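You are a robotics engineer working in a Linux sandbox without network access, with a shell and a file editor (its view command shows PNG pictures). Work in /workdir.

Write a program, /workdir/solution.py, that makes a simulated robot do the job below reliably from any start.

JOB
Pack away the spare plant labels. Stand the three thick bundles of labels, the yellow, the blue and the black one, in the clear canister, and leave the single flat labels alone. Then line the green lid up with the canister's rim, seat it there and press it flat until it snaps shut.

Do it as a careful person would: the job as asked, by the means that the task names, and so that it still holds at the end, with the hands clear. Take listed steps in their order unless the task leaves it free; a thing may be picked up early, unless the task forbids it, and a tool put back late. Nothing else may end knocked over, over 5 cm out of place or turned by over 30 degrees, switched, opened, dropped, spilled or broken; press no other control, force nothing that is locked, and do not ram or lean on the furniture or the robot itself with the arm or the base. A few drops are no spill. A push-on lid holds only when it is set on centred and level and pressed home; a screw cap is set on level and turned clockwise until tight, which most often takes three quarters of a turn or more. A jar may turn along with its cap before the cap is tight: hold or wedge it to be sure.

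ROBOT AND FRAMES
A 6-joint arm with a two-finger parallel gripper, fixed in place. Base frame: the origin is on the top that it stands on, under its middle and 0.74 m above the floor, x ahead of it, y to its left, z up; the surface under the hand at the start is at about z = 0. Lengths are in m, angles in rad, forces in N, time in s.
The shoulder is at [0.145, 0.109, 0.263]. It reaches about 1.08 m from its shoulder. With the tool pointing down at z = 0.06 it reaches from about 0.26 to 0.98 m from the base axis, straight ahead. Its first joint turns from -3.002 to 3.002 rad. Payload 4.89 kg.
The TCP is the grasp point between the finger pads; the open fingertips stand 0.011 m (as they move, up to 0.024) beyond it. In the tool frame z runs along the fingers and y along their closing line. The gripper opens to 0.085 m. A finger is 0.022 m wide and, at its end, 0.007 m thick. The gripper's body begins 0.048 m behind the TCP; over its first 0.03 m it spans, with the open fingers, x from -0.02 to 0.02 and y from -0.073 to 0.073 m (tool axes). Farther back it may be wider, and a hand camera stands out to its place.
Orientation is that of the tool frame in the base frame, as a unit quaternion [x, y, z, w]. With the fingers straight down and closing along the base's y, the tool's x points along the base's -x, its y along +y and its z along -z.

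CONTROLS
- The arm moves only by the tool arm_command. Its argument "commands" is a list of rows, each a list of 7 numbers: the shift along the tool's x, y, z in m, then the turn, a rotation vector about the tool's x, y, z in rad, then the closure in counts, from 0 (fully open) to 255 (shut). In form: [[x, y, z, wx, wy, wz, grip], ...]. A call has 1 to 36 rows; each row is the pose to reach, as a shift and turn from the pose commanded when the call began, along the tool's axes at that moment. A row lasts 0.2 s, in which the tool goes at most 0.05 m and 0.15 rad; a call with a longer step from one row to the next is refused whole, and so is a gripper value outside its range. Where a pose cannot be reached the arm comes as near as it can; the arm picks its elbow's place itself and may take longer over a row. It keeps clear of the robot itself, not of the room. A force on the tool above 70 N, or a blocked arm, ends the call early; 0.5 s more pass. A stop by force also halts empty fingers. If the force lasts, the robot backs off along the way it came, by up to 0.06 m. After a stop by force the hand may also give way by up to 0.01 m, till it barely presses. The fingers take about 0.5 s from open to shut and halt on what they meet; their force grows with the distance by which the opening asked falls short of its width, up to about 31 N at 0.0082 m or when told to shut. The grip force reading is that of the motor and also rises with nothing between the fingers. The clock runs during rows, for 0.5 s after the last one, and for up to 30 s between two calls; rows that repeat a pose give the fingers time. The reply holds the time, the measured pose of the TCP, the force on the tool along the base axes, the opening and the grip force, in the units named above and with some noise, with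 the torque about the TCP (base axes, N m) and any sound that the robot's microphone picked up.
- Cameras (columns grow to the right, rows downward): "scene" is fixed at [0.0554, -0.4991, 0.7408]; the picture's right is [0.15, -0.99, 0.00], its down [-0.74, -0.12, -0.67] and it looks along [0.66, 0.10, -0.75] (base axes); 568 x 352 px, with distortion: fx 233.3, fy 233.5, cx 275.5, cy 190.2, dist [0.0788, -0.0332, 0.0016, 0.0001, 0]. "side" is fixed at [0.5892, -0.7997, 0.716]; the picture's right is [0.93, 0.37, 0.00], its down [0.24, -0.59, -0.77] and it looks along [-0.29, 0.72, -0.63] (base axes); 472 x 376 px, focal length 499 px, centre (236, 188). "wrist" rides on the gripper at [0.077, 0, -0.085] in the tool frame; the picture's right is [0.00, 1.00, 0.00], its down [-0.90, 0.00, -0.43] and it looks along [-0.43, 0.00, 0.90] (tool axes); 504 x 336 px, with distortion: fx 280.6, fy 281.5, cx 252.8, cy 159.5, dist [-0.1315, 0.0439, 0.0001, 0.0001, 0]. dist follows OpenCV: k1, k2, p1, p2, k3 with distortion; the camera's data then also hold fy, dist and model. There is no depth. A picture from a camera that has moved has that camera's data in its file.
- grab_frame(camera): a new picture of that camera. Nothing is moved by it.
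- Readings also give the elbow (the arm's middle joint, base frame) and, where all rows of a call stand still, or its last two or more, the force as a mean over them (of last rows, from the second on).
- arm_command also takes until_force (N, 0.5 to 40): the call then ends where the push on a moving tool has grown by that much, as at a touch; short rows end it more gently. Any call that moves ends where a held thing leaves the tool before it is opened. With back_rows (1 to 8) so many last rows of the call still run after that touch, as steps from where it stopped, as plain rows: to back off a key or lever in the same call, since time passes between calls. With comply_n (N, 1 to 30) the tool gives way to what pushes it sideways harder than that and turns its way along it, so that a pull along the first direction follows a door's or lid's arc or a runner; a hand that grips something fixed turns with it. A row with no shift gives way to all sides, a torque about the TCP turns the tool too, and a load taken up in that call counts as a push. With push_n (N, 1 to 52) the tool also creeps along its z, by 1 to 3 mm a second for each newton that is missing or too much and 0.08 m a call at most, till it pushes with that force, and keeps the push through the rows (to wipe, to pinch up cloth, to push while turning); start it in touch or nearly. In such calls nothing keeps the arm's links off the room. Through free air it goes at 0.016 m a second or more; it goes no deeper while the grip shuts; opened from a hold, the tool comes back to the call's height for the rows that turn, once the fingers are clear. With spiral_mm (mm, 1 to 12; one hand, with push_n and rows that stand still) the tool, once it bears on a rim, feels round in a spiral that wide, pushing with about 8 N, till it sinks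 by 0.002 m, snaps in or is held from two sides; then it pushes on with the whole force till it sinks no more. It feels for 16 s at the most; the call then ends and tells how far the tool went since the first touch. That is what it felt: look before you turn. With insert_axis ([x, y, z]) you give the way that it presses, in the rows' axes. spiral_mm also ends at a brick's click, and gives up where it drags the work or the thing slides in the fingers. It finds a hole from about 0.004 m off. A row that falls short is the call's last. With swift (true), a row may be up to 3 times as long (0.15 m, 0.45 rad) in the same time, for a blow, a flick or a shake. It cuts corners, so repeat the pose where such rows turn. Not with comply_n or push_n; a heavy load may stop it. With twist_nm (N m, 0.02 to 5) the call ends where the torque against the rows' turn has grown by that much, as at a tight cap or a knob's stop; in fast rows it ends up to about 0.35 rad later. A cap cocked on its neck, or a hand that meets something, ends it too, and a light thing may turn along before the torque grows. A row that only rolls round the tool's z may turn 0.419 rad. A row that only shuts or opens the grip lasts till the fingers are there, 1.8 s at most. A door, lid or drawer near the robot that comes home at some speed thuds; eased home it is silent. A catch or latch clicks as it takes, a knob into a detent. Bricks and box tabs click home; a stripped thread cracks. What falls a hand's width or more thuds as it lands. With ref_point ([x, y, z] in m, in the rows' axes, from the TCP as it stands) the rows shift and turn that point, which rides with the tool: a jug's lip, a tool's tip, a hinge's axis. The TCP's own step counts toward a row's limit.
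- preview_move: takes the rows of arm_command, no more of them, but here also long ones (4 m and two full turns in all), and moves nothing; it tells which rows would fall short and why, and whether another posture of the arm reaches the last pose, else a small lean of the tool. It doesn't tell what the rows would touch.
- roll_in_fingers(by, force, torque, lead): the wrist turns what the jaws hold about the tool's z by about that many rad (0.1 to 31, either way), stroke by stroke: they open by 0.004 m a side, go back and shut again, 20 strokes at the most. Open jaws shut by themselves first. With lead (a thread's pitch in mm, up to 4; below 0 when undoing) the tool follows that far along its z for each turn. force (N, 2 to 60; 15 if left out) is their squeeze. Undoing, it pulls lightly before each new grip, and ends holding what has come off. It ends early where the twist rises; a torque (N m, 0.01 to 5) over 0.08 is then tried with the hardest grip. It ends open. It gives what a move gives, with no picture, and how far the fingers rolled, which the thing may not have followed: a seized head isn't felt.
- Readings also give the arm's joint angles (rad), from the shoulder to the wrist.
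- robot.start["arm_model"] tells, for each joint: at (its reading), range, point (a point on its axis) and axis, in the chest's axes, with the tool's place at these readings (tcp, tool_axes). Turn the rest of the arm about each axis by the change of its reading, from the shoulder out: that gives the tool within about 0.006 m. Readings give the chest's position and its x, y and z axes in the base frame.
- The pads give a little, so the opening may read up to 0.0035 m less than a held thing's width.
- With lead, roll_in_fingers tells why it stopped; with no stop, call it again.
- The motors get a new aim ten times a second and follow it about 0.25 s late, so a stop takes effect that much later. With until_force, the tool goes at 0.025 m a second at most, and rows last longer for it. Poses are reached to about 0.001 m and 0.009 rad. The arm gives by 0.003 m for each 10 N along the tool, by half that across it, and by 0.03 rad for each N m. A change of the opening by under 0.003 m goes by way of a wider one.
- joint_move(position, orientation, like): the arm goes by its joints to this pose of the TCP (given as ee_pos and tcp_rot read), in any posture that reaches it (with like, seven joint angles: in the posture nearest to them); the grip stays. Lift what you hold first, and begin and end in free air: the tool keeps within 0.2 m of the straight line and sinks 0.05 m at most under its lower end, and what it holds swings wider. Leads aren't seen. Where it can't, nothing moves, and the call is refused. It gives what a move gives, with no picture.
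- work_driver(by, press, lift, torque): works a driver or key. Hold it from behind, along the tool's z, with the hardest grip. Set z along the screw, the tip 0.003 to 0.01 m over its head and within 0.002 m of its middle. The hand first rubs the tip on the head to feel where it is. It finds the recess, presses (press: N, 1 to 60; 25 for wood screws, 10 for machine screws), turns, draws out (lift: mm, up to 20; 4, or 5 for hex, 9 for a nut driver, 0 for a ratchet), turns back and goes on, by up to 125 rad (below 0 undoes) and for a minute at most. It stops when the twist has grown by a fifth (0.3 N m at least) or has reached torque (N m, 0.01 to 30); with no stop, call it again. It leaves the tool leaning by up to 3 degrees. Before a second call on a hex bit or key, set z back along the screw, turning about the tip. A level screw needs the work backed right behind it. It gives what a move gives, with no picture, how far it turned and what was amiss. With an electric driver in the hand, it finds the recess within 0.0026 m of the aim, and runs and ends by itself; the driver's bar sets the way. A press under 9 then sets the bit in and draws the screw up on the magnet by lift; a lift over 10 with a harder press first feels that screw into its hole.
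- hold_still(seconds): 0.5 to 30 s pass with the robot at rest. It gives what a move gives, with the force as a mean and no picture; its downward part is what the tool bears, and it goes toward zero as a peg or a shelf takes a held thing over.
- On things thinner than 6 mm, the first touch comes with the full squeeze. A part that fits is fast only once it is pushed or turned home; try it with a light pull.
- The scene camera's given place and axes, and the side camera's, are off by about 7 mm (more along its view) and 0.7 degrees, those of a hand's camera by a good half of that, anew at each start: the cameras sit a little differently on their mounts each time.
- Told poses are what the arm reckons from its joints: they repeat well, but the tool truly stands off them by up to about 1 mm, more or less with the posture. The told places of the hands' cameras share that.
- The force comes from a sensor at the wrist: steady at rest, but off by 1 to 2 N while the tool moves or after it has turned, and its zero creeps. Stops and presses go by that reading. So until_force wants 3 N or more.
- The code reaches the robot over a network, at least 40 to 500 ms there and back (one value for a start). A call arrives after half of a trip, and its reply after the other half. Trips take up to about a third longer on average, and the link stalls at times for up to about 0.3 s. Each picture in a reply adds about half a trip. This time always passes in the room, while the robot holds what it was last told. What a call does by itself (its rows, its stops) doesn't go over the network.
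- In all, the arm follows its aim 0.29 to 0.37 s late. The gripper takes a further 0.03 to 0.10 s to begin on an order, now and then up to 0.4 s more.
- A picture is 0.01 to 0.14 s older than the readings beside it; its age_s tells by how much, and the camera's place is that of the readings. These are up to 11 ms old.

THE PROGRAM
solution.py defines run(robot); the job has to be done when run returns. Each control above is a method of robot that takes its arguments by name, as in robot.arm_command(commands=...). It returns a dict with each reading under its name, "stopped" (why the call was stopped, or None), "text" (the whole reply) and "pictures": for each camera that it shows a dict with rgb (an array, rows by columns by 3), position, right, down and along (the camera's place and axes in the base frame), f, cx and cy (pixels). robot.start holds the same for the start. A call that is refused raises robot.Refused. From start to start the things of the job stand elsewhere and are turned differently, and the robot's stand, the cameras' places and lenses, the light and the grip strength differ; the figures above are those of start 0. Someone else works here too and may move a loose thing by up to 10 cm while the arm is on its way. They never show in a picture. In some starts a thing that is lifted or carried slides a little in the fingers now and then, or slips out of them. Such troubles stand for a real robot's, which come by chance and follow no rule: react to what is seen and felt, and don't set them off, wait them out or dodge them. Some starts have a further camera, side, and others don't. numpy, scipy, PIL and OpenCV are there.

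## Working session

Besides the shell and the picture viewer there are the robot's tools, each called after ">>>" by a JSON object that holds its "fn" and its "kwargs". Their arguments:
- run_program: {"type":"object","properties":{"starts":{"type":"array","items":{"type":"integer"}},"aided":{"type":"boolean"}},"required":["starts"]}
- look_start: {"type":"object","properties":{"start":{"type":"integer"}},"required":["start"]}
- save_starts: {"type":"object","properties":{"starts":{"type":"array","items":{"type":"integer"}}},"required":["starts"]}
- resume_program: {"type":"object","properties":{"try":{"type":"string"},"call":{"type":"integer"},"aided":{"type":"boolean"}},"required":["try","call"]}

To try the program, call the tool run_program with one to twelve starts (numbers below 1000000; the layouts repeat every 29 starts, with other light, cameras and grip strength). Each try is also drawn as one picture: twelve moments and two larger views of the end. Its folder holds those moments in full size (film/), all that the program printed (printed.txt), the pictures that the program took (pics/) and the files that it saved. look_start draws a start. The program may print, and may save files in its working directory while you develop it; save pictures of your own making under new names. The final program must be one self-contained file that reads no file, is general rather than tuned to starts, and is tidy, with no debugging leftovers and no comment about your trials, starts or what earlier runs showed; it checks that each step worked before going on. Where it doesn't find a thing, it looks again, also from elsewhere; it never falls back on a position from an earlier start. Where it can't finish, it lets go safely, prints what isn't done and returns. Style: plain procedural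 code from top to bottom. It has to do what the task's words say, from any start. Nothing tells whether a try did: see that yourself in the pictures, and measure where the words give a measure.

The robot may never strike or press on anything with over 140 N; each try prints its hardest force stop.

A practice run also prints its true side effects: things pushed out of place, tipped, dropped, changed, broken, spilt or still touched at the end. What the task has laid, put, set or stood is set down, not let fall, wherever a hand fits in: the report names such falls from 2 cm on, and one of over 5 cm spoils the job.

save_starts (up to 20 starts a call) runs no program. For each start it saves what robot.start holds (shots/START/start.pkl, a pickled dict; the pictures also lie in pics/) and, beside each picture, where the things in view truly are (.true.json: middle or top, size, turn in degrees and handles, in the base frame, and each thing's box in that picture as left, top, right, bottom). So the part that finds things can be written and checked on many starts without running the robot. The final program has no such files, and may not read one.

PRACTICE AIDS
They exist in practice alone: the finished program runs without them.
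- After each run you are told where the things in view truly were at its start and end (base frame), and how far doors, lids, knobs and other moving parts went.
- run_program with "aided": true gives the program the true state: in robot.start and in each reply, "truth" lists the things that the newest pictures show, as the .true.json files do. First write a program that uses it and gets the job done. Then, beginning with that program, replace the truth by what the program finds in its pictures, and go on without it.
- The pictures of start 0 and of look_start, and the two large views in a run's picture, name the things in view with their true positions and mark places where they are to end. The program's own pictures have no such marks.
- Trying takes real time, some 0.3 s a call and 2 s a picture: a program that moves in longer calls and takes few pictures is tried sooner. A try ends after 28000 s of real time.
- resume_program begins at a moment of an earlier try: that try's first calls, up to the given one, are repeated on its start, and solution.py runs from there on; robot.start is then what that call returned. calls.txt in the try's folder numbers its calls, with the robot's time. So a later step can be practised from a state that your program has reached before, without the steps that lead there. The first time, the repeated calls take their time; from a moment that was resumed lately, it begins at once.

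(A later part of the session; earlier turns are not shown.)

View /workdir/out/sa.png

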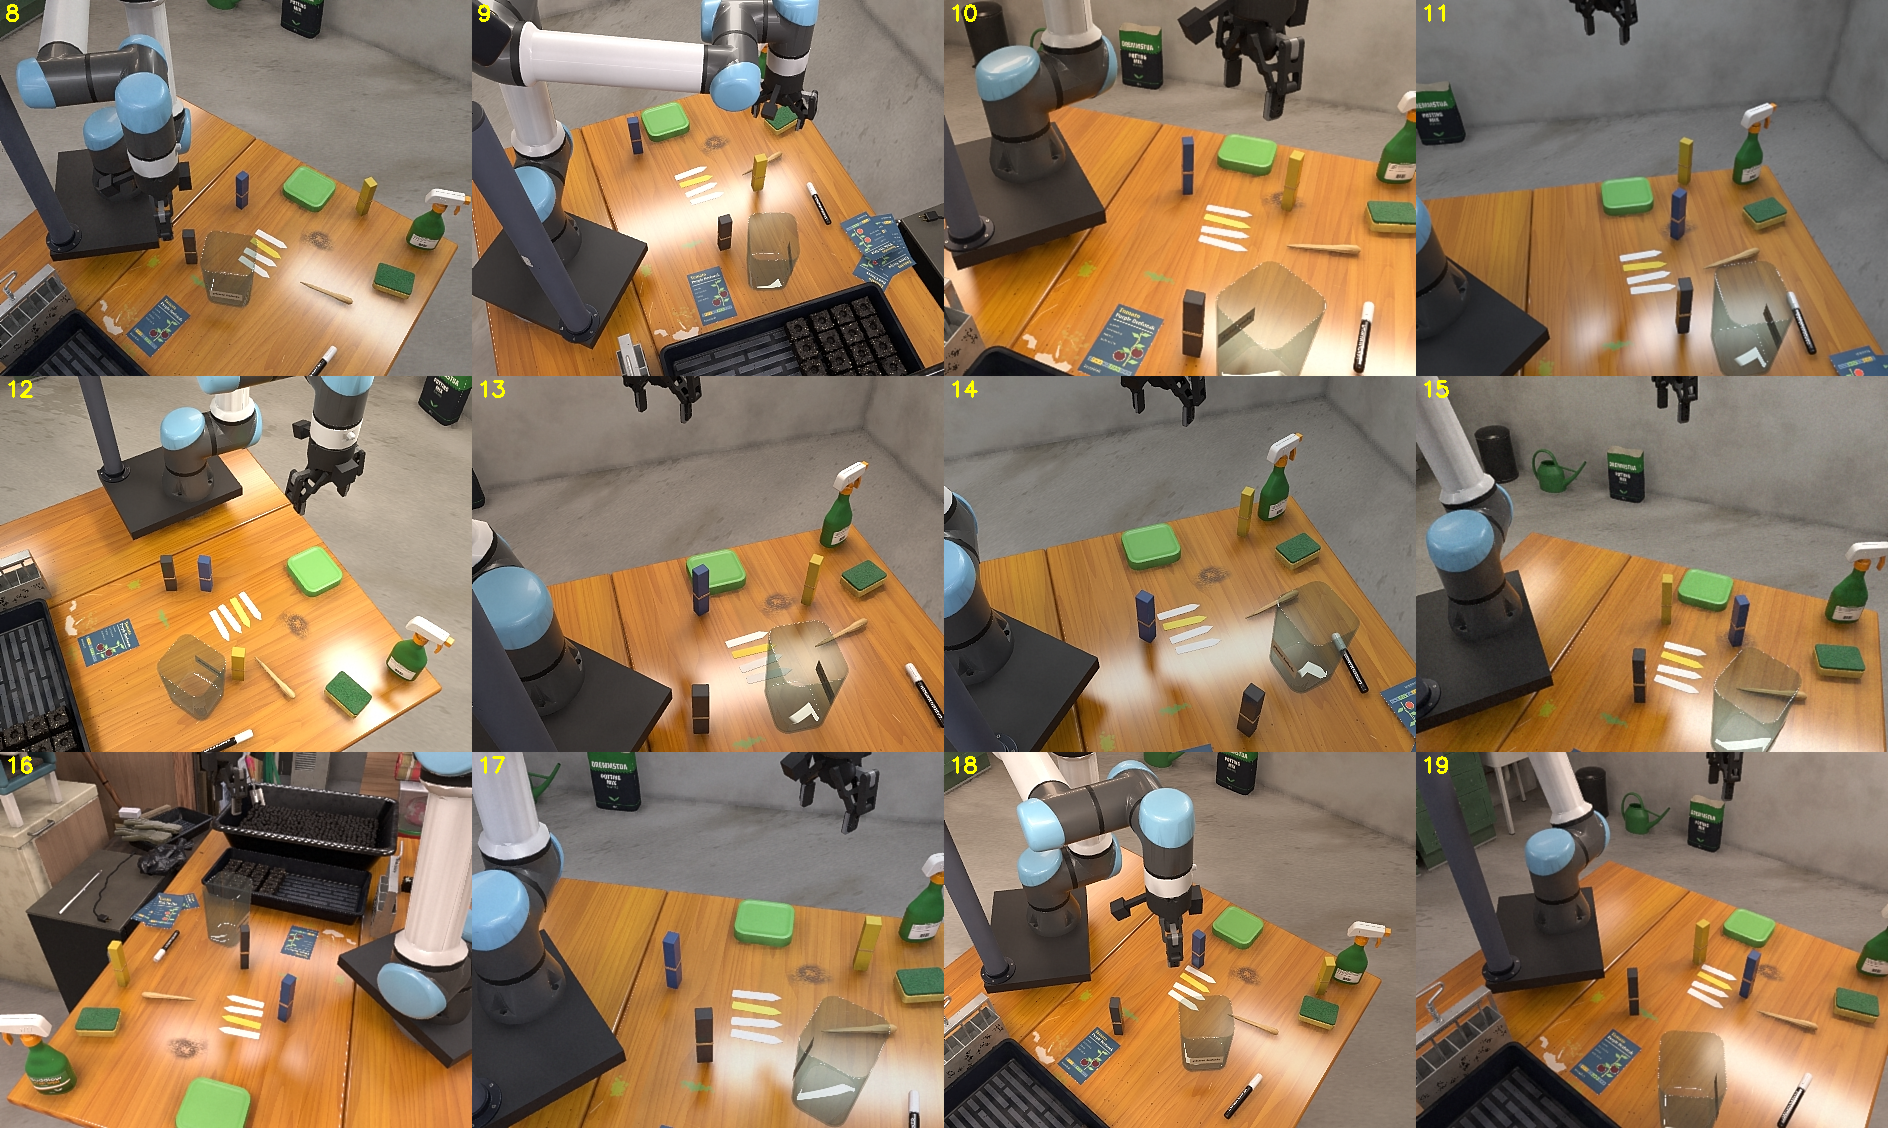

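View /workdir/out/sb.png

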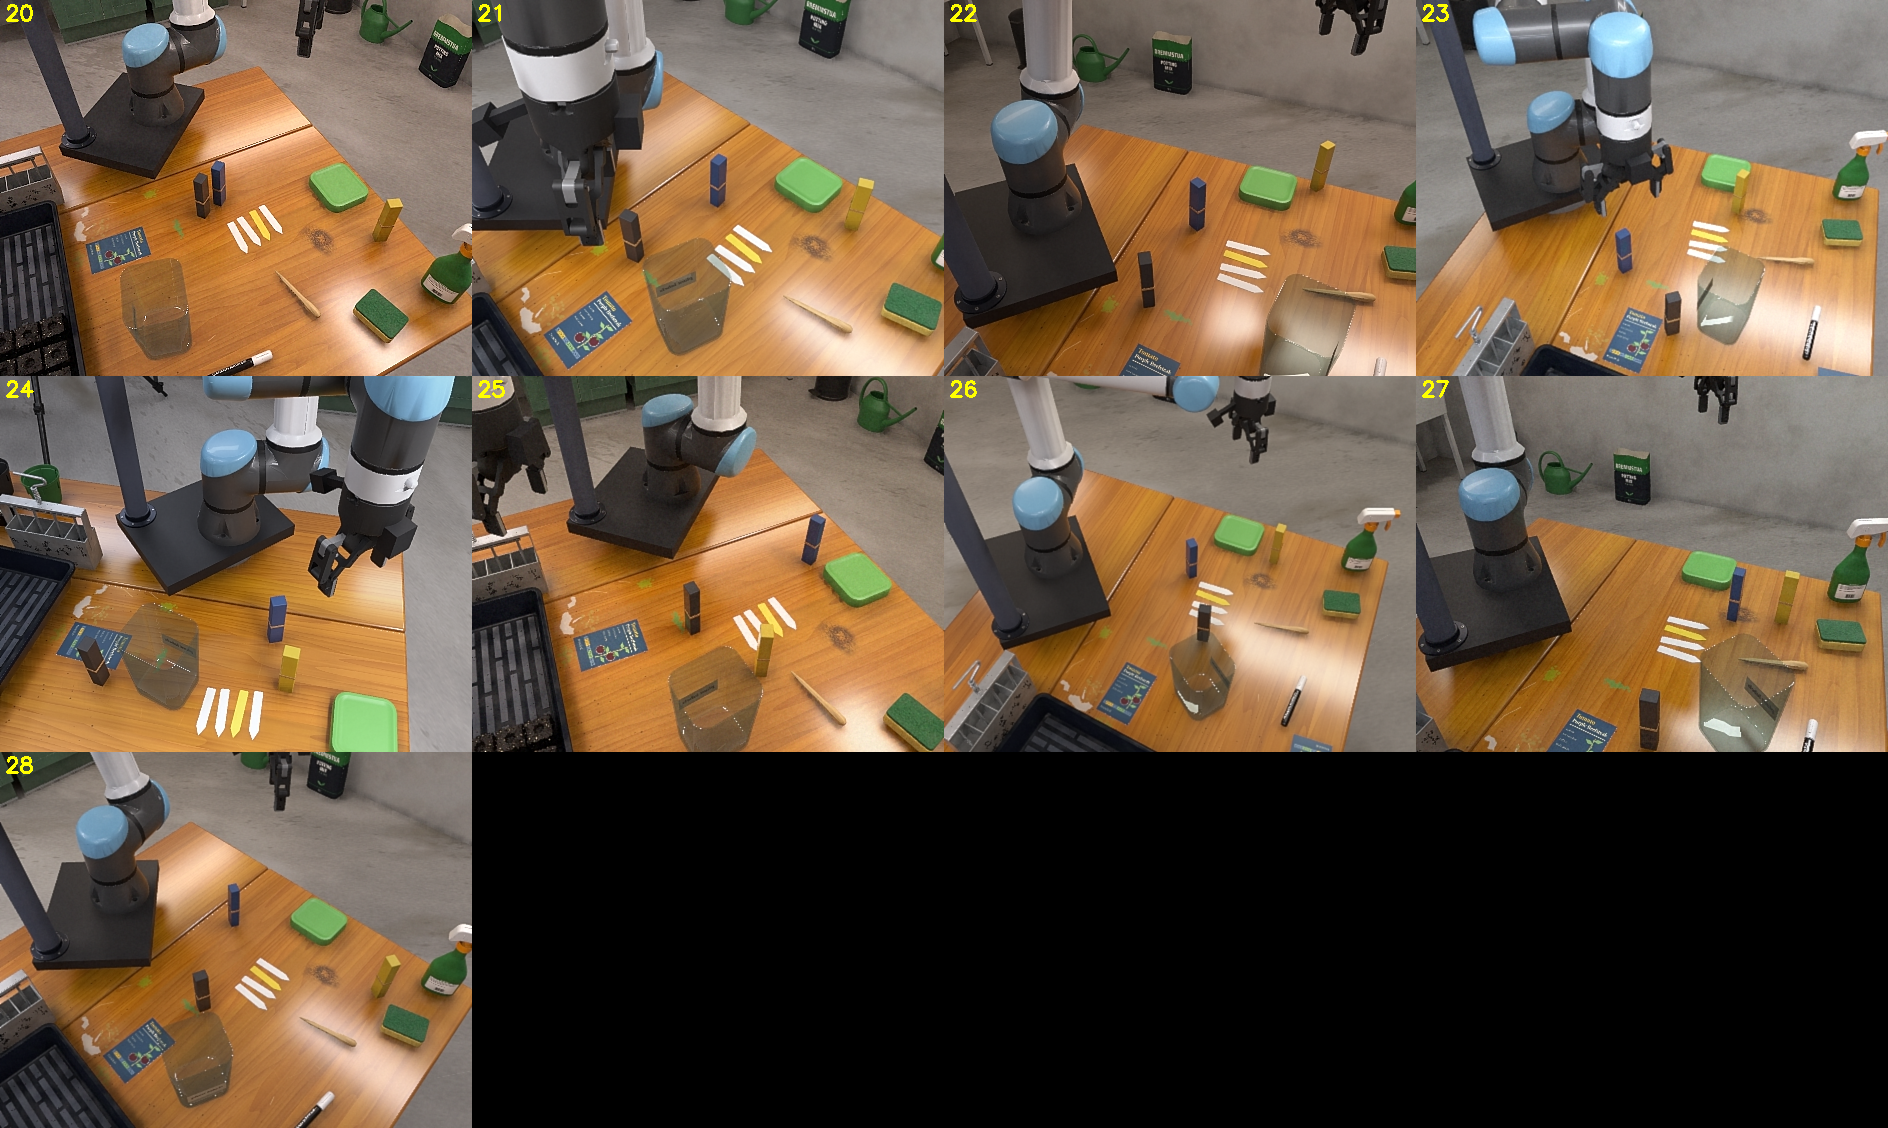

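```bash
cd /workdir; cat > dev/base.py <<'E'
import numpy as np, cv2, pickle, time
from scipy.spatial.transform import Rotation as Rot

class S: pass
def pose(r): return np.array(r['ee_pos'],float), Rot.from_quat(r['tcp_rot']).as_matrix()
def frame(z, x):
    z=np.array(z,float); z/=np.linalg.norm(z); x=np.array(x,float); x=x-z*(x@z); x/=np.linalg.norm(x)
    return np.column_stack([x,np.cross(z,x),z])
def down(yaw): return frame([0,0,-1],[-np.cos(yaw),-np.sin(yaw),0])
def init(robot):
    S.robot=robot; S.last=robot.start; S.grip=0; S.p,S.R=pose(robot.start); S.n=0
def move(p,R=None,grip=None,step=0.04,turn=0.12,hold=0,**kw):
    R=S.R if R is None else R; p=np.array(p,float)
    if grip is not None: S.grip=grip
    while True:
        d=S.R.T@(p-S.p); w=Rot.from_matrix(S.R.T@R).as_rotvec()
        n=max(1,int(np.ceil(max(np.linalg.norm(d)/step,np.linalg.norm(w)/turn)-1e-9)))
        m=min(n,36-hold)
        rows=[[*(d*k/n),*(w*k/n),S.grip] for k in range(1,m+1)]
        if m==n: rows+=[rows[-1]]*hold
        r=S.robot.arm_command(commands=[[float(v) for v in row] for row in rows],**kw); S.last=r
        if r['stopped']:
            print('STOP',r['stopped']); S.p,S.R=pose(r); return r
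        S.p=S.p+S.R@(d*m/n); S.R=S.R@Rot.from_rotvec(w*m/n).as_matrix()
        q,Q=pose(r)
        if np.linalg.norm(q-S.p)>0.003: print('off',np.round(q-S.p,4), r['text'][:600])
        if m==n: return r
def jmove(p,R,like=None):
    kw={} if like is None else {'like':[float(v) for v in like]}
    r=S.robot.joint_move(position=[float(v) for v in p],orientation=[float(v) for v in Rot.from_matrix(R).as_quat()],**kw)
    S.last=r; S.p,S.R=np.array(p,float),R
    return r
CAM=np.array([0.077,0,-0.085]); 
def look_pose(target,dist,elev,azim):
    # camera looks along a at target; azim = horizontal heading of view
    a=np.array([np.cos(elev)*np.cos(azim),np.cos(elev)*np.sin(azim),-np.sin(elev)])
    right=np.array([-np.sin(azim),np.cos(azim),0])
    dn=np.cross(a,right)
    C=np.column_stack([right,dn,a]); T=np.column_stack([[0,1,0],[-0.903,0,-0.4296],[-0.4296,0,0.903]])
    R=Rot.from_matrix(C@T.T).as_matrix()
    return np.array(target)-a*dist-R@CAM,R
def snap(name,cam='wrist'):
    r=S.robot.grab_frame(camera=cam); pic=r['pictures'][cam]
    pickle.dump({'pic':pic,'truth':r.get('truth'),'ee':r.get('ee_pos'),'rot':r.get('tcp_rot')},open(f'{name}.pkl','wb'))
    cv2.imwrite(f'{name}.png',pic['rgb'][...,::-1]); return pic
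def show(tag):
    r=S.last; print(tag,r['time'],r['ee_pos'],'F',r['wrist_force'],'T',r['wrist_torque'],'w',r['grip_width'],r['gripper_force'],'q',r['joint angles'],r['stopped'],[l for l in r['text'].split('\n') if 'sound' in l.lower() or 'click' in l.lower()])
E
cat > dev/e1.py <<'E'
def run(robot):
    init(robot)
    print(robot.start.get('truth'))
    t=time.time()
    r=move([0.45,0.19,0.3]); print(r['text']); print(r.keys(), r['pictures'].keys(), time.time()-t)
    lid=[0.45,0.19,0.02]
    for i,(d,e,a) in enumerate([(0.22,1.5,0),(0.2,1.1,0),(0.2,0.9,-1.57)]):
        p,R=look_pose(lid,d,e,a); move([p[0],p[1],0.3],R); move(p,R); show('look'); snap(f'lid{i}'); move([p[0],p[1],0.3],R)
    can=[0.529,-0.262,0.15]
    move([0.45,0.2,0.35],down(0))
    for i,(d,e,a) in enumerate([(0.3,1.5,0),(0.3,1.1,0),(0.35,0.8,-1.57)]):
        p,R=look_pose(can,d,e,a); move([p[0],p[1],0.35],R); move(p,R); show('look'); snap(f'can{i}'); move([p[0],p[1],0.35],R)
    print(robot.preview_move(commands=[[0,0,0,0,1.0,0,0]]))
E
cat dev/base.py dev/e1.py > solution.py
```

```text
(no output)
```

>>> {"fn": "run_program", "kwargs": {"starts": [1], "aided": true}}

```text
start 1: the program ran to its end; ended at 40 s after 27 calls; force stops 0; side effects: none; picture: runs/003_start1/film.png
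truly, at the start (base frame, m): bundle of plant labels middle [0.452, 0.051, 0.069], turned 21.0 degrees; label canister middle [0.529, -0.262, 0.092], turned -1.0 degrees; bundle of plant labels middle [0.301, -0.177, 0.069], turned 88.0 degrees; bundle of plant labels middle [0.385, -0.126, 0.069], turned -156.0 degrees; plant mister trigger middle [0.829, 0.235, 0.18], turned to -0.0 degrees (shut 0.0, open 20.0); plant mister middle [0.8, 0.225, 0.112], turned -160.0 degrees; canister lid middle [0.45, 0.19, 0.014], turned 180.0 degrees
truly, at the end (base frame, m): bundle of plant labels middle [0.452, 0.051, 0.069], turned 21.0 degrees; label canister middle [0.529, -0.262, 0.092], turned -1.0 degrees; bundle of plant labels middle [0.301, -0.177, 0.069], turned 88.0 degrees; bundle of plant labels middle [0.385, -0.126, 0.069], turned -156.0 degrees; plant label middle [0.47, -0.115, 0.001], turned 178.0 degrees; plant label middle [0.466, -0.082, 0.001], turned -175.0 degrees; plant label middle [0.462, -0.049, 0.001], turned 178.0 degrees; plant label middle [0.458, -0.016, 0.001], turned -177.0 degrees; wooden dibber middle [0.66, -0.067, 0.007], turned -96.0 degrees; marker cap middle [0.749, -0.203, 0.01], turned 176.0 degrees; garden marker middle [0.745, -0.257, 0.009], turned 176.0 degrees
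truly, parts that move: plant mister trigger turns from 0 (shut) to 20 (open) degrees: -0 at the start, -0 to -0 on the way, -0 at the end
4, 0.0, 1.984, 1.955, 1.531, 0.101] None []
look 10.8 [0.4383, 0.19, 0.1155] F [-1.1, -0.4, 0.6] T [0.11, -0.16, 0.01] w 0.0851 0.0 q [0.145, 0.185, 0.0, 2.367, 2.576, 1.574, 0.145] None []
look 18.3 [0.45, 0.2198, 0.1111] F [1.5, 1.2, -1.1] T [-0.19, 0.27, 0.01] w 0.0851 0.0 q [0.328, 0.297, 0.0, 2.208, 2.431, 1.785, 1.901] None []
look 28.2 [0.5487, -0.262, 0.342] F [-0.7, -0.9, 0.7] T [0.12, -0.12, 0.02] w 0.0851 0.2 q [-0.641, 0.332, 0.0, 1.41, 1.435, 1.789, -0.606] None []
look 32.2 [0.4724, -0.2621, 0.3346] F [-1.6, -0.3, 0.9] T [0.04, -0.23, 0.01] w 0.0851 0.1 q [-0.855, -0.028, 0.0, 1.892, 1.885, 1.55, -0.852] None []
look 38.1 [0.5291, -0.1185, 0.3451] F [0.9, 1.1, -1.3] T [-0.2, 0.18, 0.01] w 0.0851 0.0 q [-0.375, -0.045, 0.0, 1.943, 2.021, 1.874, 1.176] None []
{'stopped': None, 'text': 'every row is in reach', 'every row is in reach': '', 'truth': [{'name': 'bundle of plant labels', 'centre': [0.452, 0.051, 0.069], 'size': [0.025, 0.031, 0.138], 'yaw': 21.0, 'tilt': 0, 'foot_top_z': [0.0, 0.138]}, {'name': 'label canister', 'centre': [0.529, -0.262, 0.092], 'size': [0.124, 0.112, 0.184], 'yaw': -1.0, 'tilt': 0, 'foot_top_z': [0.0, 0.184]}, {'name': 'bundle of plant labels', 'centre': [0.301, -0.177, 0.069], 'size': [0.025, 0.031, 0.138], 'yaw': 88.0, 'tilt': 0, 'foot_top_z': [0.0, 0.138]}, {'name': 'bundle of plant labels', 'centre': [0.385, -0.126, 0.069], 'size': [0.025, 0.031, 0.138], 'yaw': -156.0, 'tilt': 0, 'foot_top_z': [0.0, 0.138]}, {'name': 'plant label', 'centre': [0.47, -0.115, 0.001], 'size': [0.1, 0.018, 0.002], 'yaw': 178.0, 'tilt': 0, 'foot_top_z': [0.0, 0.002]}, {'name': 'plant label', 'centre': [0.466, -0.082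, 0.001], 'size': [0.1, 0.018, 0.002], 'yaw': -175.0, 'tilt': 0, 'foot_top_z': [0.0, 0.002]}, {'name': 'plant label', 'centre': [0.462, -0.049, 0.001], 'size': [0.1, 0.018, 0.002], 'yaw': 178.0, 'tilt': 0, 'foot_top_z': [0.0, 0.002]}, {'name': 'plant label', 'centre': [0.458, -0.016, 0.001], 'size': [0.1, 0.018, 0.002], 'yaw': -177.0, 'tilt': 0, 'foot_top_z': [0.0, 0.002]}, {'name': 'wooden dibber', 'centre': [0.66, -0.067, 0.007], 'size': [0.018, 0.018, 0.142], 'yaw': -96.0, 'tilt': 87, 'foot_top_z': [-0.007, 0.021]}, {'name': 'marker cap', 'centre': [0.749, -0.203, 0.01], 'size': [0.02, 0.018, 0.04], 'yaw': 176.0, 'tilt': 90, 'foot_top_z': [-0.002, 0.022]}, {'name': 'garden marker', 'centre': [0.745, -0.257, 0.009], 'size': [0.017, 0.017, 0.125], 'yaw': 176.0, 'tilt': 90, 'foot_top_z': [-0.002, 0.019]}], 'pictures': {}}
```

```bash
cd /workdir; ls runs runs/003_start1 runs/003_start1/pics | head -80; cat runs/003_start1/calls.txt | cut -c1-200; cut -c1-400 runs/003_start1/printed.txt | head -40
```

```text
runs:
003_start1

runs/003_start1:
calls.txt
can0.pkl
can0.png
can1.pkl
can1.png
can2.pkl
can2.png
film
film.png
lid0.pkl
lid0.png
lid1.pkl
lid1.png
lid2.pkl
lid2.png
pics
printed.txt
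solution.py

runs/003_start1/pics:
000_scene.json
000_scene.png
000_side.json
000_side.png
000_wrist.json
000_wrist.png
005_wrist.json
005_wrist.png
010_wrist.json
010_wrist.png
015_wrist.json
015_wrist.png
021_wrist.json
021_wrist.png
026_wrist.json
026_wrist.png
031_wrist.json
031_wrist.png
1 1.8 s arm_command
2 3.4 s arm_command
3 5.3 s arm_command
4 5.4 s grab_frame
5 7.3 s arm_command
6 9.0 s arm_command
7 10.8 s arm_command
8 10.9 s grab_frame
9 12.8 s arm_command
10 16.5 s arm_command
11 18.3 s arm_command
12 18.4 s grab_frame
13 20.3 s arm_command
14 24.0 s arm_command
15 27.2 s arm_command
16 28.2 s arm_command
17 28.4 s grab_frame
18 29.5 s arm_command
19 31.1 s arm_command
20 32.2 s arm_command
21 32.3 s grab_frame
22 33.4 s arm_command
23 37.0 s arm_command
24 38.1 s arm_command
25 38.2 s grab_frame
26 39.3 s arm_command
27 39.5 s preview_move
[{'name': 'bundle of plant labels', 'centre': [0.452, 0.051, 0.069], 'size': [0.025, 0.031, 0.138], 'yaw': 21.0, 'tilt': 0, 'foot_top_z': [0.0, 0.138]}, {'name': 'label canister', 'centre': [0.529, -0.262, 0.092], 'size': [0.124, 0.112, 0.184], 'yaw': -1.0, 'tilt': 0, 'foot_top_z': [0.0, 0.184]}, {'name': 'bundle of plant labels', 'centre': [0.301, -0.177, 0.069], 'size': [0.025, 0.031, 0.138], 'y
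time: 1.8
ee_pos: [0.4498, 0.19, 0.2994]
tcp_rot: [0.0, 1.0, 0.001, 0.0]
wrist_force: [-0.8, -0.6, 0.7]
wrist_torque: [0.08, -0.11, 0.01]
grip_width: 0.0851
gripper_force: 0.1
joint angles: [0.138, -0.124, 0.0, 2.07, 1.946, 1.569, 0.138]
elbow: [0.007, -0.0001, 0.6849]
joints allow a turn about the tool's z of: [2.793, -3.142]
chest position: [-0.0001, 0.0002, 0.263]
chest axes: [[1.0, 0.0, 0.0], [0.0, 1.0, 0.0], [0.0, 0.0, 1.0]]
dict_keys(['stopped', 'text', 'time', 'ee_pos', 'tcp_rot', 'wrist_force', 'wrist_torque', 'grip_width', 'gripper_force', 'joint angles', 'elbow', "joints allow a turn about the tool's z of", 'chest position', 'chest axes', 'truth', 'pictures']) dict_keys([]) 0.9912958145141602
look 5.3 [0.475, 0.1903, 0.1321] F [-0.5, -1.1, -0.3] T [0.18, -0.09, -0.02] w 0.0851 0.1 q [0.11, 0.344, 0.0, 1.984, 1.955, 1.531, 0.101] None []
look 10.8 [0.4383, 0.19, 0.1155] F [-1.1, -0.4, 0.6] T [0.11, -0.16, 0.01] w 0.0851 0.0 q [0.145, 0.185, 0.0, 2.367, 2.576, 1.574, 0.145] None []
look 18.3 [0.45, 0.2198, 0.1111] F [1.5, 1.2, -1.1] T [-0.19, 0.27, 0.01] w 0.0851 0.0 q [0.328, 0.297, 0.0, 2.208, 2.431, 1.785, 1.901] None []
look 28.2 [0.5487, -0.262, 0.342] F [-0.7, -0.9, 0.7] T [0.12, -0.12, 0.02] w 0.0851 0.2 q [-0.641, 0.332, 0.0, 1.41, 1.435, 1.789, -0.606] None []
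look 32.2 [0.4724, -0.2621, 0.3346] F [-1.6, -0.3, 0.9] T [0.04, -0.23, 0.01] w 0.0851 0.1 q [-0.855, -0.028, 0.0, 1.892, 1.885, 1.55, -0.852] None []
look 38.1 [0.5291, -0.1185, 0.3451] F [0.9, 1.1, -1.3] T [-0.2, 0.18, 0.01] w 0.0851 0.0 q [-0.375, -0.045, 0.0, 1.943, 2.021, 1.874, 1.176] None []
{'stopped': None, 'text': 'every row is in reach', 'every row is in reach': '', 'truth': [{'name': 'bundle of plant labels', 'centre': [0.452, 0.051, 0.069], 'size': [0.025, 0.031, 0.138], 'yaw': 21.0, 'tilt': 0, 'foot_top_z': [0.0, 0.138]}, {'name': 'label canister', 'centre': [0.529, -0.262, 0.092], 'size': [0.124, 0.112, 0.184], 'yaw': -1.0, 'tilt': 0, 'foot_top_z': [0.0, 0.184]}, {'name': 'bun
```

```bash
cd /workdir; cat > dev/grid.py <<'E'
import sys,cv2,numpy as np
def grid(files,out,cols=3,scale=1.0):
    ims=[cv2.imread(f) if isinstance(f,str) else f for f in files]
    ims=[cv2.resize(i,None,fx=scale,fy=scale,interpolation=cv2.INTER_CUBIC) for i in ims]
    H=max(i.shape[0] for i in ims);W=max(i.shape[1] for i in ims)
    ims=[cv2.copyMakeBorder(i,0,H-i.shape[0],0,W-i.shape[1],cv2.BORDER_CONSTANT) for i in ims]
    for i,f in zip(ims,files):
        if isinstance(f,str): cv2.putText(i,f.split('/')[-1][:-4],(3,14),0,0.5,(0,255,255),1)
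    while len(ims)%cols: ims.append(ims[0]*0)
    cv2.imwrite(out,np.vstack([np.hstack(ims[i:i+cols]) for i in range(0,len(ims),cols)]))
if __name__=='__main__': grid(sys.argv[4:],sys.argv[1],int(sys.argv[2]),float(sys.argv[3]))
E
python3 dev/grid.py out/g.png 2 1.8 runs/003_start1/{lid0,can0,lid1,can1,lid2,can2}.png
```

```text
(no output)
```

View /workdir/out/g.png

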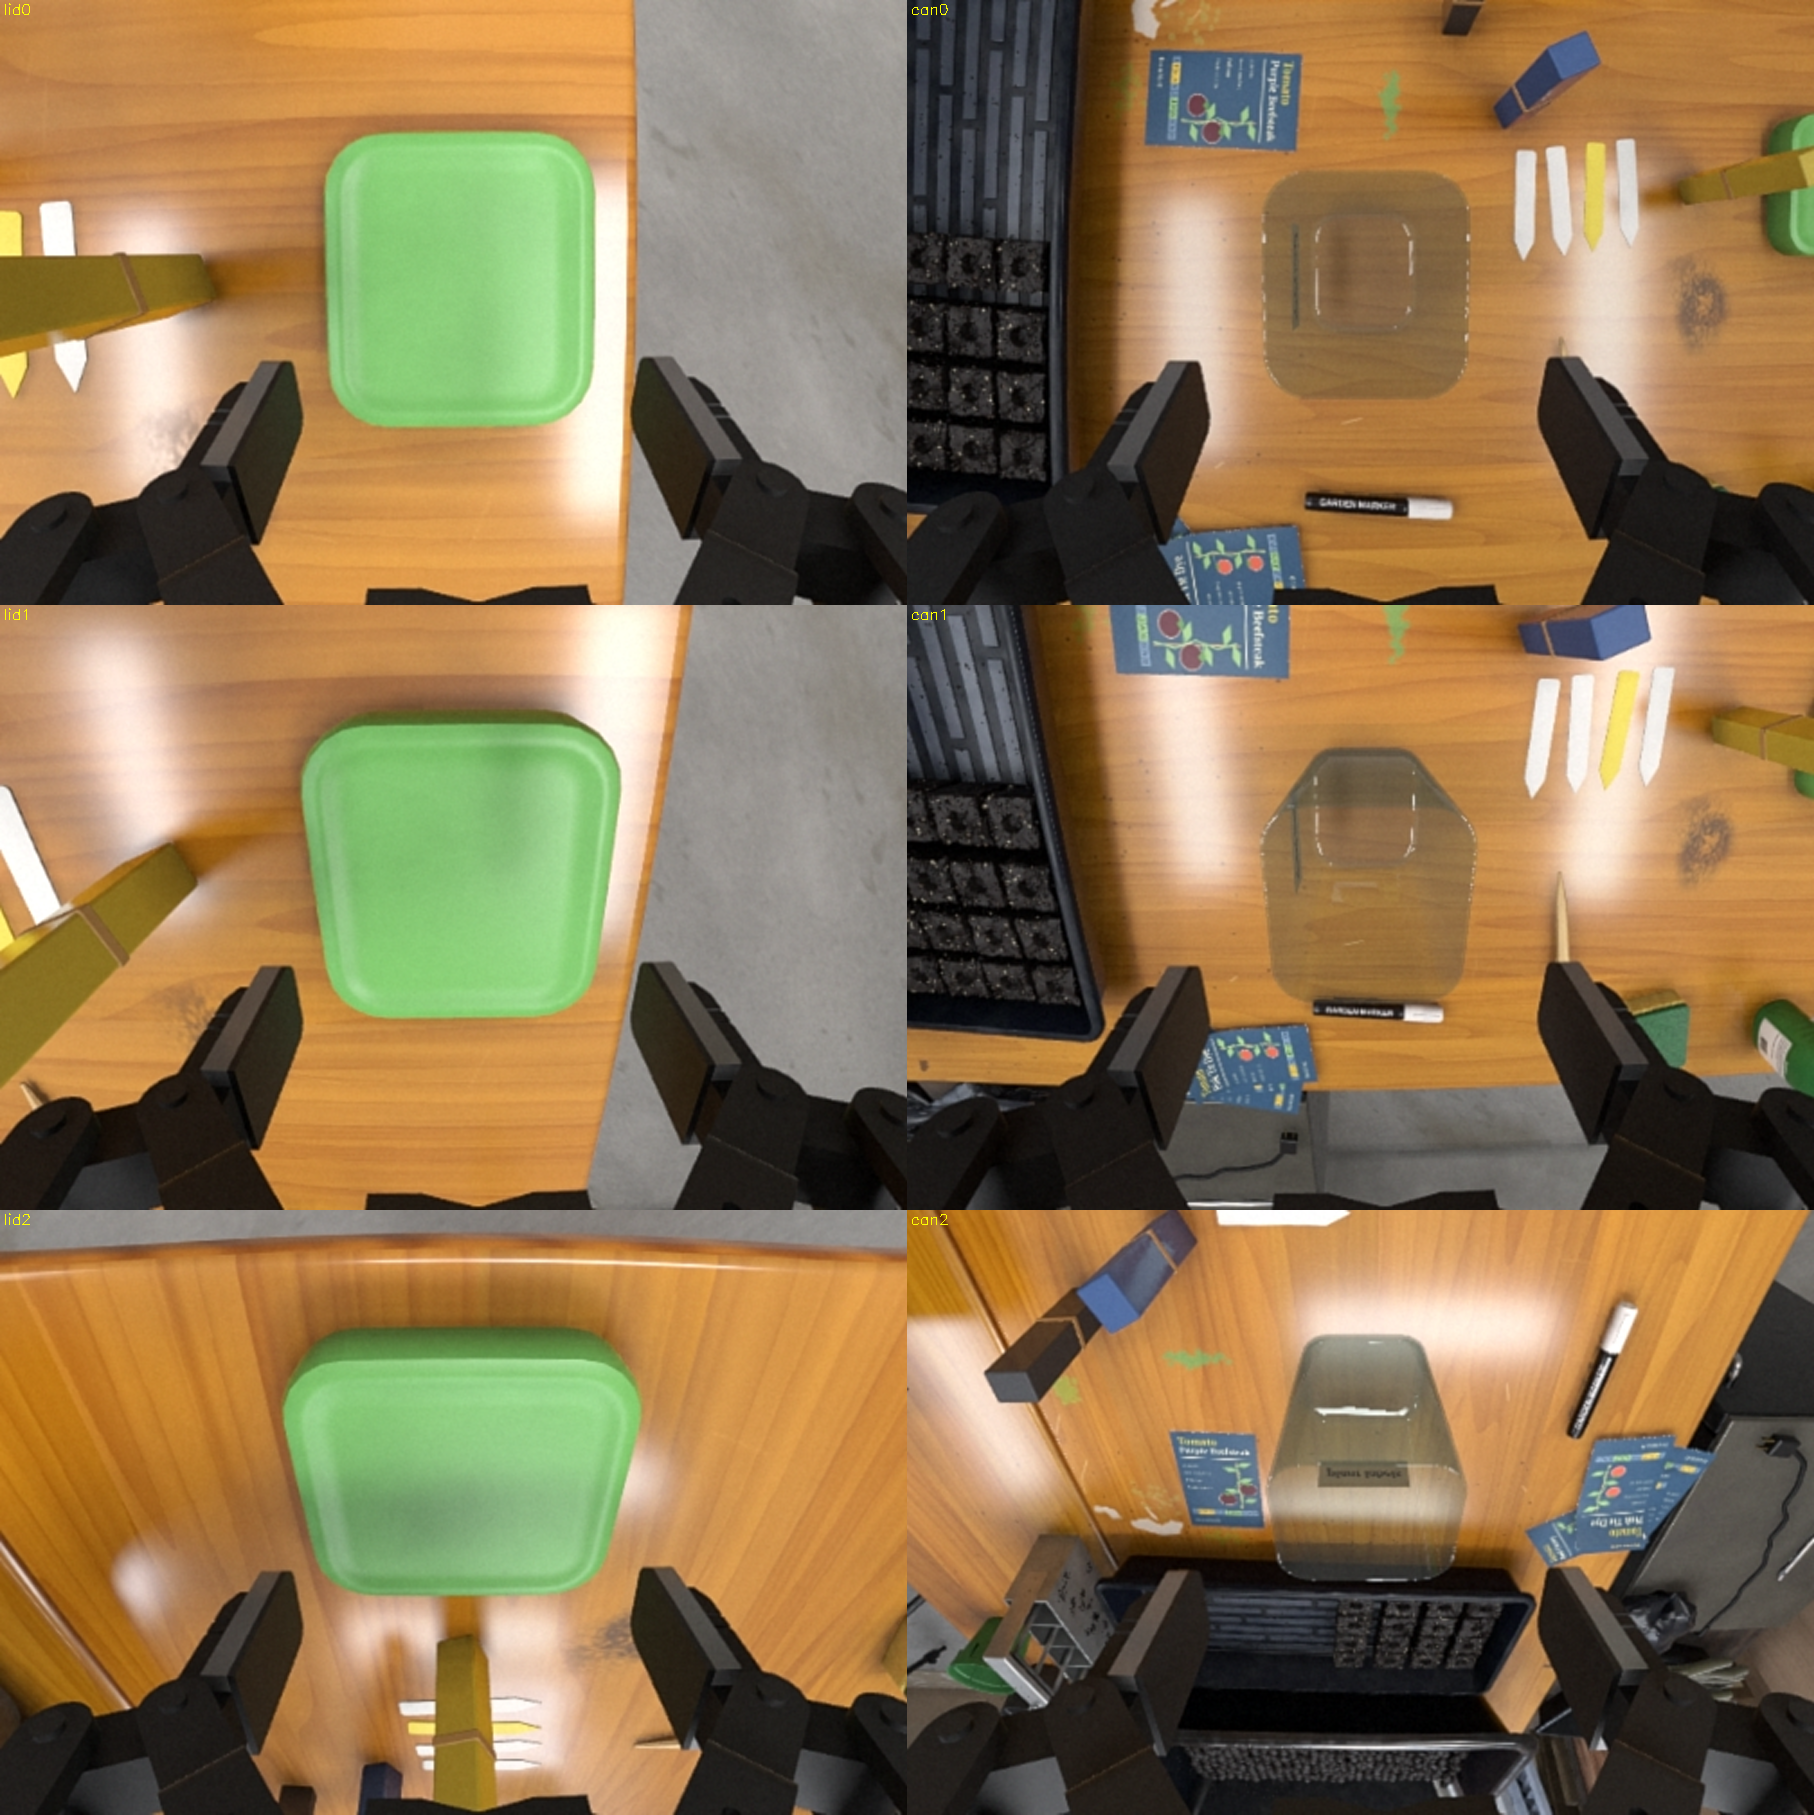

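```bash
cd /workdir; cat > dev/e2.py <<'E'
def touch(x,y,z0,z1,R,f=4):
    move([x,y,z0],R)
    r=move([x,y,z1],step=0.002,until_force=f); show(f'touch {x:.3f} {y:.3f}')
    move([x,y,z0],R)
def run(robot):
    init(robot)
    R=down(0)
    move([0.33,0.19,0.2],R,grip=255,hold=2)
    touch(0.33,0.19,0.04,0.0,R)
    move([0.33,0.19,0.08]); move([0.45,0.19,0.08])
    for dy in (0,0.03,0.036,0.040,0.043,0.046,0.049,0.052,0.056,0.06):
        touch(0.45,0.19+dy,0.062,0.025,R)
    move([0.45,0.19,0.2])
    p,R=look_pose([0.45,0.235,0.025],0.16,0.5,-1.57); move([p[0],p[1],0.2],R,grip=0); move(p,R); snap('l0')
    move([p[0],p[1],0.25],R)
E
cat dev/base.py dev/e2.py > solution.py
```

```text
(no output)
```

>>> {"fn": "run_program", "kwargs": {"starts": [1], "aided": true}}

```text
start 1: the program ran to its end; ended at 64 s after 41 calls; force stops 0; side effects: none; picture: runs/004_start1/film.png
truly, at the start (base frame, m): bundle of plant labels middle [0.452, 0.051, 0.069], turned 21.0 degrees; label canister middle [0.529, -0.262, 0.092], turned -1.0 degrees; bundle of plant labels middle [0.301, -0.177, 0.069], turned 88.0 degrees; bundle of plant labels middle [0.385, -0.126, 0.069], turned -156.0 degrees; plant mister trigger middle [0.829, 0.235, 0.18], turned to -0.0 degrees (shut 0.0, open 20.0); plant mister middle [0.8, 0.225, 0.112], turned -160.0 degrees; canister lid middle [0.45, 0.19, 0.014], turned 180.0 degrees
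truly, at the end (base frame, m): bundle of plant labels middle [0.452, 0.051, 0.069], turned 21.0 degrees; label canister middle [0.529, -0.262, 0.092], turned -1.0 degrees; bundle of plant labels middle [0.301, -0.177, 0.069], turned 88.0 degrees; bundle of plant labels middle [0.385, -0.126, 0.069], turned -156.0 degrees; canister lid middle [0.45, 0.19, 0.014], turned -180.0 degrees; plant label middle [0.458, -0.016, 0.001], turned -177.0 degrees; plant mister middle [0.8, 0.225, 0.112], turned -160.0 degrees; plant mister trigger middle [0.829, 0.235, 0.18], turned to -0.0 degrees (shut 0.0, open 20.0); plant label middle [0.462, -0.049, 0.001], turned 178.0 degrees; plant label middle [0.466, -0.082, 0.001], turned -175.0 degrees
truly, parts that move: plant mister trigger turns from 0 (shut) to 20 (open) degrees: -0 at the start, -0 to -0 on the way, -0 at the end
.03, -0.02] w 0.0 11.0 q [0.239, 0.422, 0.0, 2.297, 2.719, 1.571, 0.239] stopped in row 9: the force on the tool changed by as much as was asked; the commanded pose now lies on the row's line, as far along as the tool got []
STOP stopped in row 8: the force on the tool changed by as much as was asked; the commanded pose now lies on the row's line, as far along as the tool got
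touch 0.450 0.236 36.3 [0.4496, 0.2361, 0.0506] F [0.1, 0.3, 1.3] T [-0.04, 0.02, 0.02] w 0.0 11.2 q [0.246, 0.424, 0.0, 2.295, 2.719, 1.571, 0.244] stopped in row 8: the force on the tool changed by as much as was asked; the commanded pose now lies on the row's line, as far along as the tool got []
STOP stopped in row 8: the force on the tool changed by as much as was asked; the commanded pose now lies on the row's line, as far along as the tool got
touch 0.450 0.239 40.7 [0.4502, 0.2387, 0.0507] F [-0.8, 0.2, 1.4] T [-0.03, -0.1, 0.01] w 0.0 11.4 q [0.251, 0.426, 0.0, 2.29, 2.716, 1.571, 0.251] stopped in row 8: the force on the tool changed by as much as was asked; the commanded pose now lies on the row's line, as far along as the tool got []
STOP stopped in row 8: the force on the tool changed by as much as was asked; the commanded pose now lies on the row's line, as far along as the tool got
touch 0.450 0.242 45.0 [0.4498, 0.2421, 0.0508] F [0.0, -0.6, 1.6] T [0.08, 0.01, 0.01] w 0.0 11.3 q [0.26, 0.429, 0.0, 2.286, 2.714, 1.571, 0.258] stopped in row 8: the force on the tool changed by as much as was asked; the commanded pose now lies on the row's line, as far along as the tool got []
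STOP stopped in row 8: the force on the tool changed by as much as was asked; the commanded pose now lies on the row's line, as far along as the tool got
touch 0.450 0.246 49.4 [0.4501, 0.2463, 0.0508] F [0.2, 0.6, 1.1] T [-0.09, 0.02, 0.02] w 0.0 15.5 q [0.269, 0.431, 0.0, 2.279, 2.71, 1.571, 0.267] stopped in row 8: the force on the tool changed by as much as was asked; the commanded pose now lies on the row's line, as far along as the tool got []
STOP stopped in row 8: the force on the tool changed by as much as was asked; the commanded pose now lies on the row's line, as far along as the tool got
touch 0.450 0.250 53.7 [0.4503, 0.2496, 0.0507] F [-0.4, 0.3, 1.3] T [-0.05, -0.13, 0.02] w 0.0 15.0 q [0.276, 0.435, 0.0, 2.272, 2.707, 1.571, 0.276] stopped in row 8: the force on the tool changed by as much as was asked; the commanded pose now lies on the row's line, as far along as the tool got []
```

```bash
cd /workdir; grep -v STOP runs/004_start1/printed.txt | cut -c1-110; python3 dev/grid.py out/g.png 1 2.5 runs/004_start1/l0.png
```

```text
touch 0.330 0.190 7.3 [0.3304, 0.1899, 0.0239] F [-0.9, -0.2, -0.5] T [0.03, -0.13, -0.05] w 0.0 14.9 q [0.195
touch 0.450 0.190 14.2 [0.4501, 0.1898, 0.0506] F [-0.3, 0.7, -0.2] T [-0.09, -0.05, -0.01] w 0.0 11.4 q [0.14
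touch 0.450 0.220 18.6 [0.4496, 0.2199, 0.0509] F [0.1, -0.1, 0.7] T [0.03, -0.01, 0.03] w 0.0 10.7 q [0.209, 
touch 0.450 0.226 23.1 [0.4498, 0.2265, 0.0508] F [0.5, 0.5, 0.8] T [-0.06, 0.06, 0.03] w 0.0 10.8 q [0.223, 0
touch 0.450 0.230 27.5 [0.45, 0.2294, 0.0507] F [0.8, 0.8, 0.7] T [-0.14, 0.11, 0.02] w 0.0 11.2 q [0.23, 0.41
touch 0.450 0.233 31.9 [0.4507, 0.2335, 0.0506] F [0.0, 0.1, 0.4] T [-0.02, 0.03, -0.02] w 0.0 11.0 q [0.239, 
touch 0.450 0.236 36.3 [0.4496, 0.2361, 0.0506] F [0.1, 0.3, 1.3] T [-0.04, 0.02, 0.02] w 0.0 11.2 q [0.246, 0
touch 0.450 0.239 40.7 [0.4502, 0.2387, 0.0507] F [-0.8, 0.2, 1.4] T [-0.03, -0.1, 0.01] w 0.0 11.4 q [0.251, 
touch 0.450 0.242 45.0 [0.4498, 0.2421, 0.0508] F [0.0, -0.6, 1.6] T [0.08, 0.01, 0.01] w 0.0 11.3 q [0.26, 0.
touch 0.450 0.246 49.4 [0.4501, 0.2463, 0.0508] F [0.2, 0.6, 1.1] T [-0.09, 0.02, 0.02] w 0.0 15.5 q [0.269, 0
touch 0.450 0.250 53.7 [0.4503, 0.2496, 0.0507] F [-0.4, 0.3, 1.3] T [-0.05, -0.13, 0.02] w 0.0 15.0 q [0.276,
```

View /workdir/out/g.png

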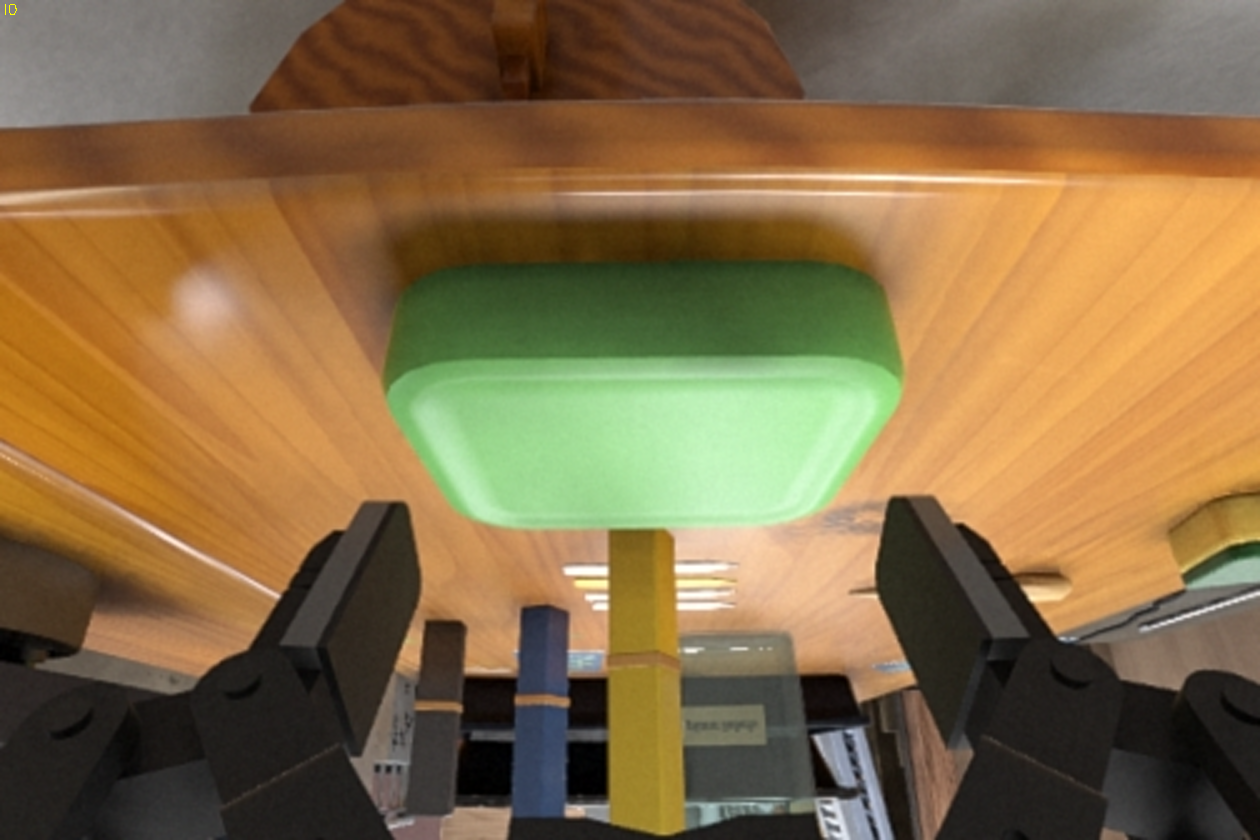

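```bash
cd /workdir; cat > dev/kin.py <<'E'

J=[0,1,3,4,5,6]
def arm_setup(start):
    m=start['arm_model']; chest=np.array(start['chest position'])
    S.at=np.array(m['at'])[J]; S.lim=np.array(m['range'])[J]
    S.pt=np.array(m['point'])[J]+chest; S.ax=np.array(m['axis'])[J]; S.ax/=np.linalg.norm(S.ax,axis=1)[:,None]
    S.tcp0,S.R0=pose(start)
def rodr(a,t):
    K=np.array([[0,-a[2],a[1]],[a[2],0,-a[0]],[-a[1],a[0],0]])
    return np.eye(3)+np.sin(t)*K+(1-np.cos(t))*K@K
def fk(q):
    R=np.eye(3); t=np.zeros(3); pts=[]; axs=[]
    for i in range(6):
        pts.append(R@S.pt[i]+t); axs.append(R@S.ax[i])
        Q=rodr(S.ax[i],q[i]-S.at[i]); t=t+R@(S.pt[i]-Q@S.pt[i]); R=R@Q
    return R@S.tcp0+t,R@S.R0,np.array(pts),np.array(axs)
def ik(p,R,q):
    q=np.array(q,float)
    for it in range(60):
        a,A,pts,axs=fk(q)
        e=np.r_[p-a,0.3*Rot.from_matrix(R@A.T).as_rotvec()]
        if np.linalg.norm(e)<1e-4: break
        Jm=np.vstack([np.cross(axs,a-pts).T,0.3*axs.T])
        d=np.linalg.solve(Jm.T@Jm+1e-5*np.eye(6),Jm.T@e)
        q+=d/max(1,np.abs(d).max()/0.5)
    else: return None
    mid=S.lim.mean(1); q=(q-mid+np.pi)%(2*np.pi)-np.pi+mid
    return q if (q>S.lim[:,0]).all() and (q<S.lim[:,1]).all() else None
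def q7(q): return [q[0],q[1],0,q[2],q[3],q[4],q[5]]
def q6(r): return np.array(r['joint angles'])[J]
def allik(p,R):
    out=[]; rng=np.random.default_rng(0)
    for k in range(40):
        q=ik(p,R,[np.arctan2(p[1],p[0]),0.3,1.5,rng.uniform(-1,4.7),rng.uniform(-3,3),rng.uniform(-3,3)])
        if q is not None and all(np.abs(q-o).max()>0.05 for o in out): out.append(q)
    return out
def side(heading,camup=1):
    z=np.array([np.cos(heading),np.sin(heading),0]); y=np.array([0,0,camup*1.0])
    return np.column_stack([np.cross(y,z),y,z])
E
cat dev/base.py dev/kin.py > dev/t.py; cat >> dev/t.py <<'E'
np.set_printoptions(precision=3,suppress=True)
d=pickle.load(open('shots/1/start.pkl','rb')); arm_setup(d); print(S.at)
print(fk(np.array([0.328, 0.297, 2.208, 2.431, 1.785, 1.901]))[0])
for nm,p,h in [('lid',[0.45,0.29,0.014],-np.pi/2),('can',[0.529,-0.19,0.19],-np.pi/2),('can2',[0.529,-0.33,0.19],np.pi/2),('lid45',[0.665,0.03,0.014],-2.356)]:
  for s in (1,-1):
    for q in allik(np.array(p),side(h,s)): print(nm,s,q,fk(q)[2][3:].round(2).tolist())
E
python3 dev/t.py
```

```text
[0.216 0.13  1.433 1.563 1.571 0.215]
[0.45  0.22  0.111]
lid 1 [ 0.733  1.631  0.91   4.111 -2.408  1.571] [[0.54, 0.44, -0.09], [0.45, 0.53, -0.09], [0.45, 0.43, 0.01]]
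lid 1 [ 0.733  1.202  1.25   0.881  2.408 -1.571] [[0.54, 0.44, 0.11], [0.45, 0.53, 0.11], [0.45, 0.43, 0.01]]
lid -1 [ 0.733  1.631  0.91   4.112 -2.408 -1.571] [[0.53, 0.44, -0.09], [0.45, 0.53, -0.09], [0.45, 0.43, 0.01]]
lid -1 [0.733 1.201 1.251 0.882 2.408 1.57 ] [[0.53, 0.44, 0.11], [0.45, 0.53, 0.11], [0.45, 0.43, 0.01]]
can 1 [-0.178  1.054  1.874  4.499  2.964  1.569] [[0.51, -0.07, 0.09], [0.53, 0.05, 0.09], [0.53, -0.05, 0.19]]
can 1 [-0.178  0.588  1.967  0.985 -2.964 -1.571] [[0.51, -0.07, 0.29], [0.53, 0.05, 0.29], [0.53, -0.05, 0.19]]
can -1 [-0.178  1.054  1.875  4.499  2.963 -1.571] [[0.51, -0.07, 0.09], [0.53, 0.05, 0.09], [0.53, -0.05, 0.19]]
can -1 [-0.178  0.588  1.968  0.984 -2.963  1.571] [[0.51, -0.07, 0.29], [0.53, 0.05, 0.29], [0.53, -0.05, 0.19]]
can2 1 [-1.066  1.407  0.83   3.808 -1.066  1.57 ] [[0.42, -0.63, 0.09], [0.53, -0.57, 0.09], [0.53, -0.47, 0.19]]
can2 1 [-1.066  1.083  0.943  0.455  1.066 -1.571] [[0.42, -0.63, 0.29], [0.53, -0.57, 0.29], [0.53, -0.47, 0.19]]
can2 -1 [-1.066  1.408  0.829  3.807 -1.066 -1.571] [[0.42, -0.63, 0.09], [0.53, -0.57, 0.09], [0.53, -0.47, 0.19]]
can2 -1 [-1.066  1.083  0.942  0.455  1.066  1.571] [[0.42, -0.63, 0.29], [0.53, -0.57, 0.29], [0.53, -0.47, 0.19]]
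lid45 1 [ 0.085  1.589  0.352  0.369  2.271 -1.571] [[0.85, 0.07, 0.11], [0.84, 0.2, 0.11], [0.77, 0.13, 0.01]]
lid45 -1 [0.086 1.588 0.354 0.371 2.271 1.57 ] [[0.85, 0.07, 0.11], [0.84, 0.2, 0.11], [0.77, 0.13, 0.01]]
```

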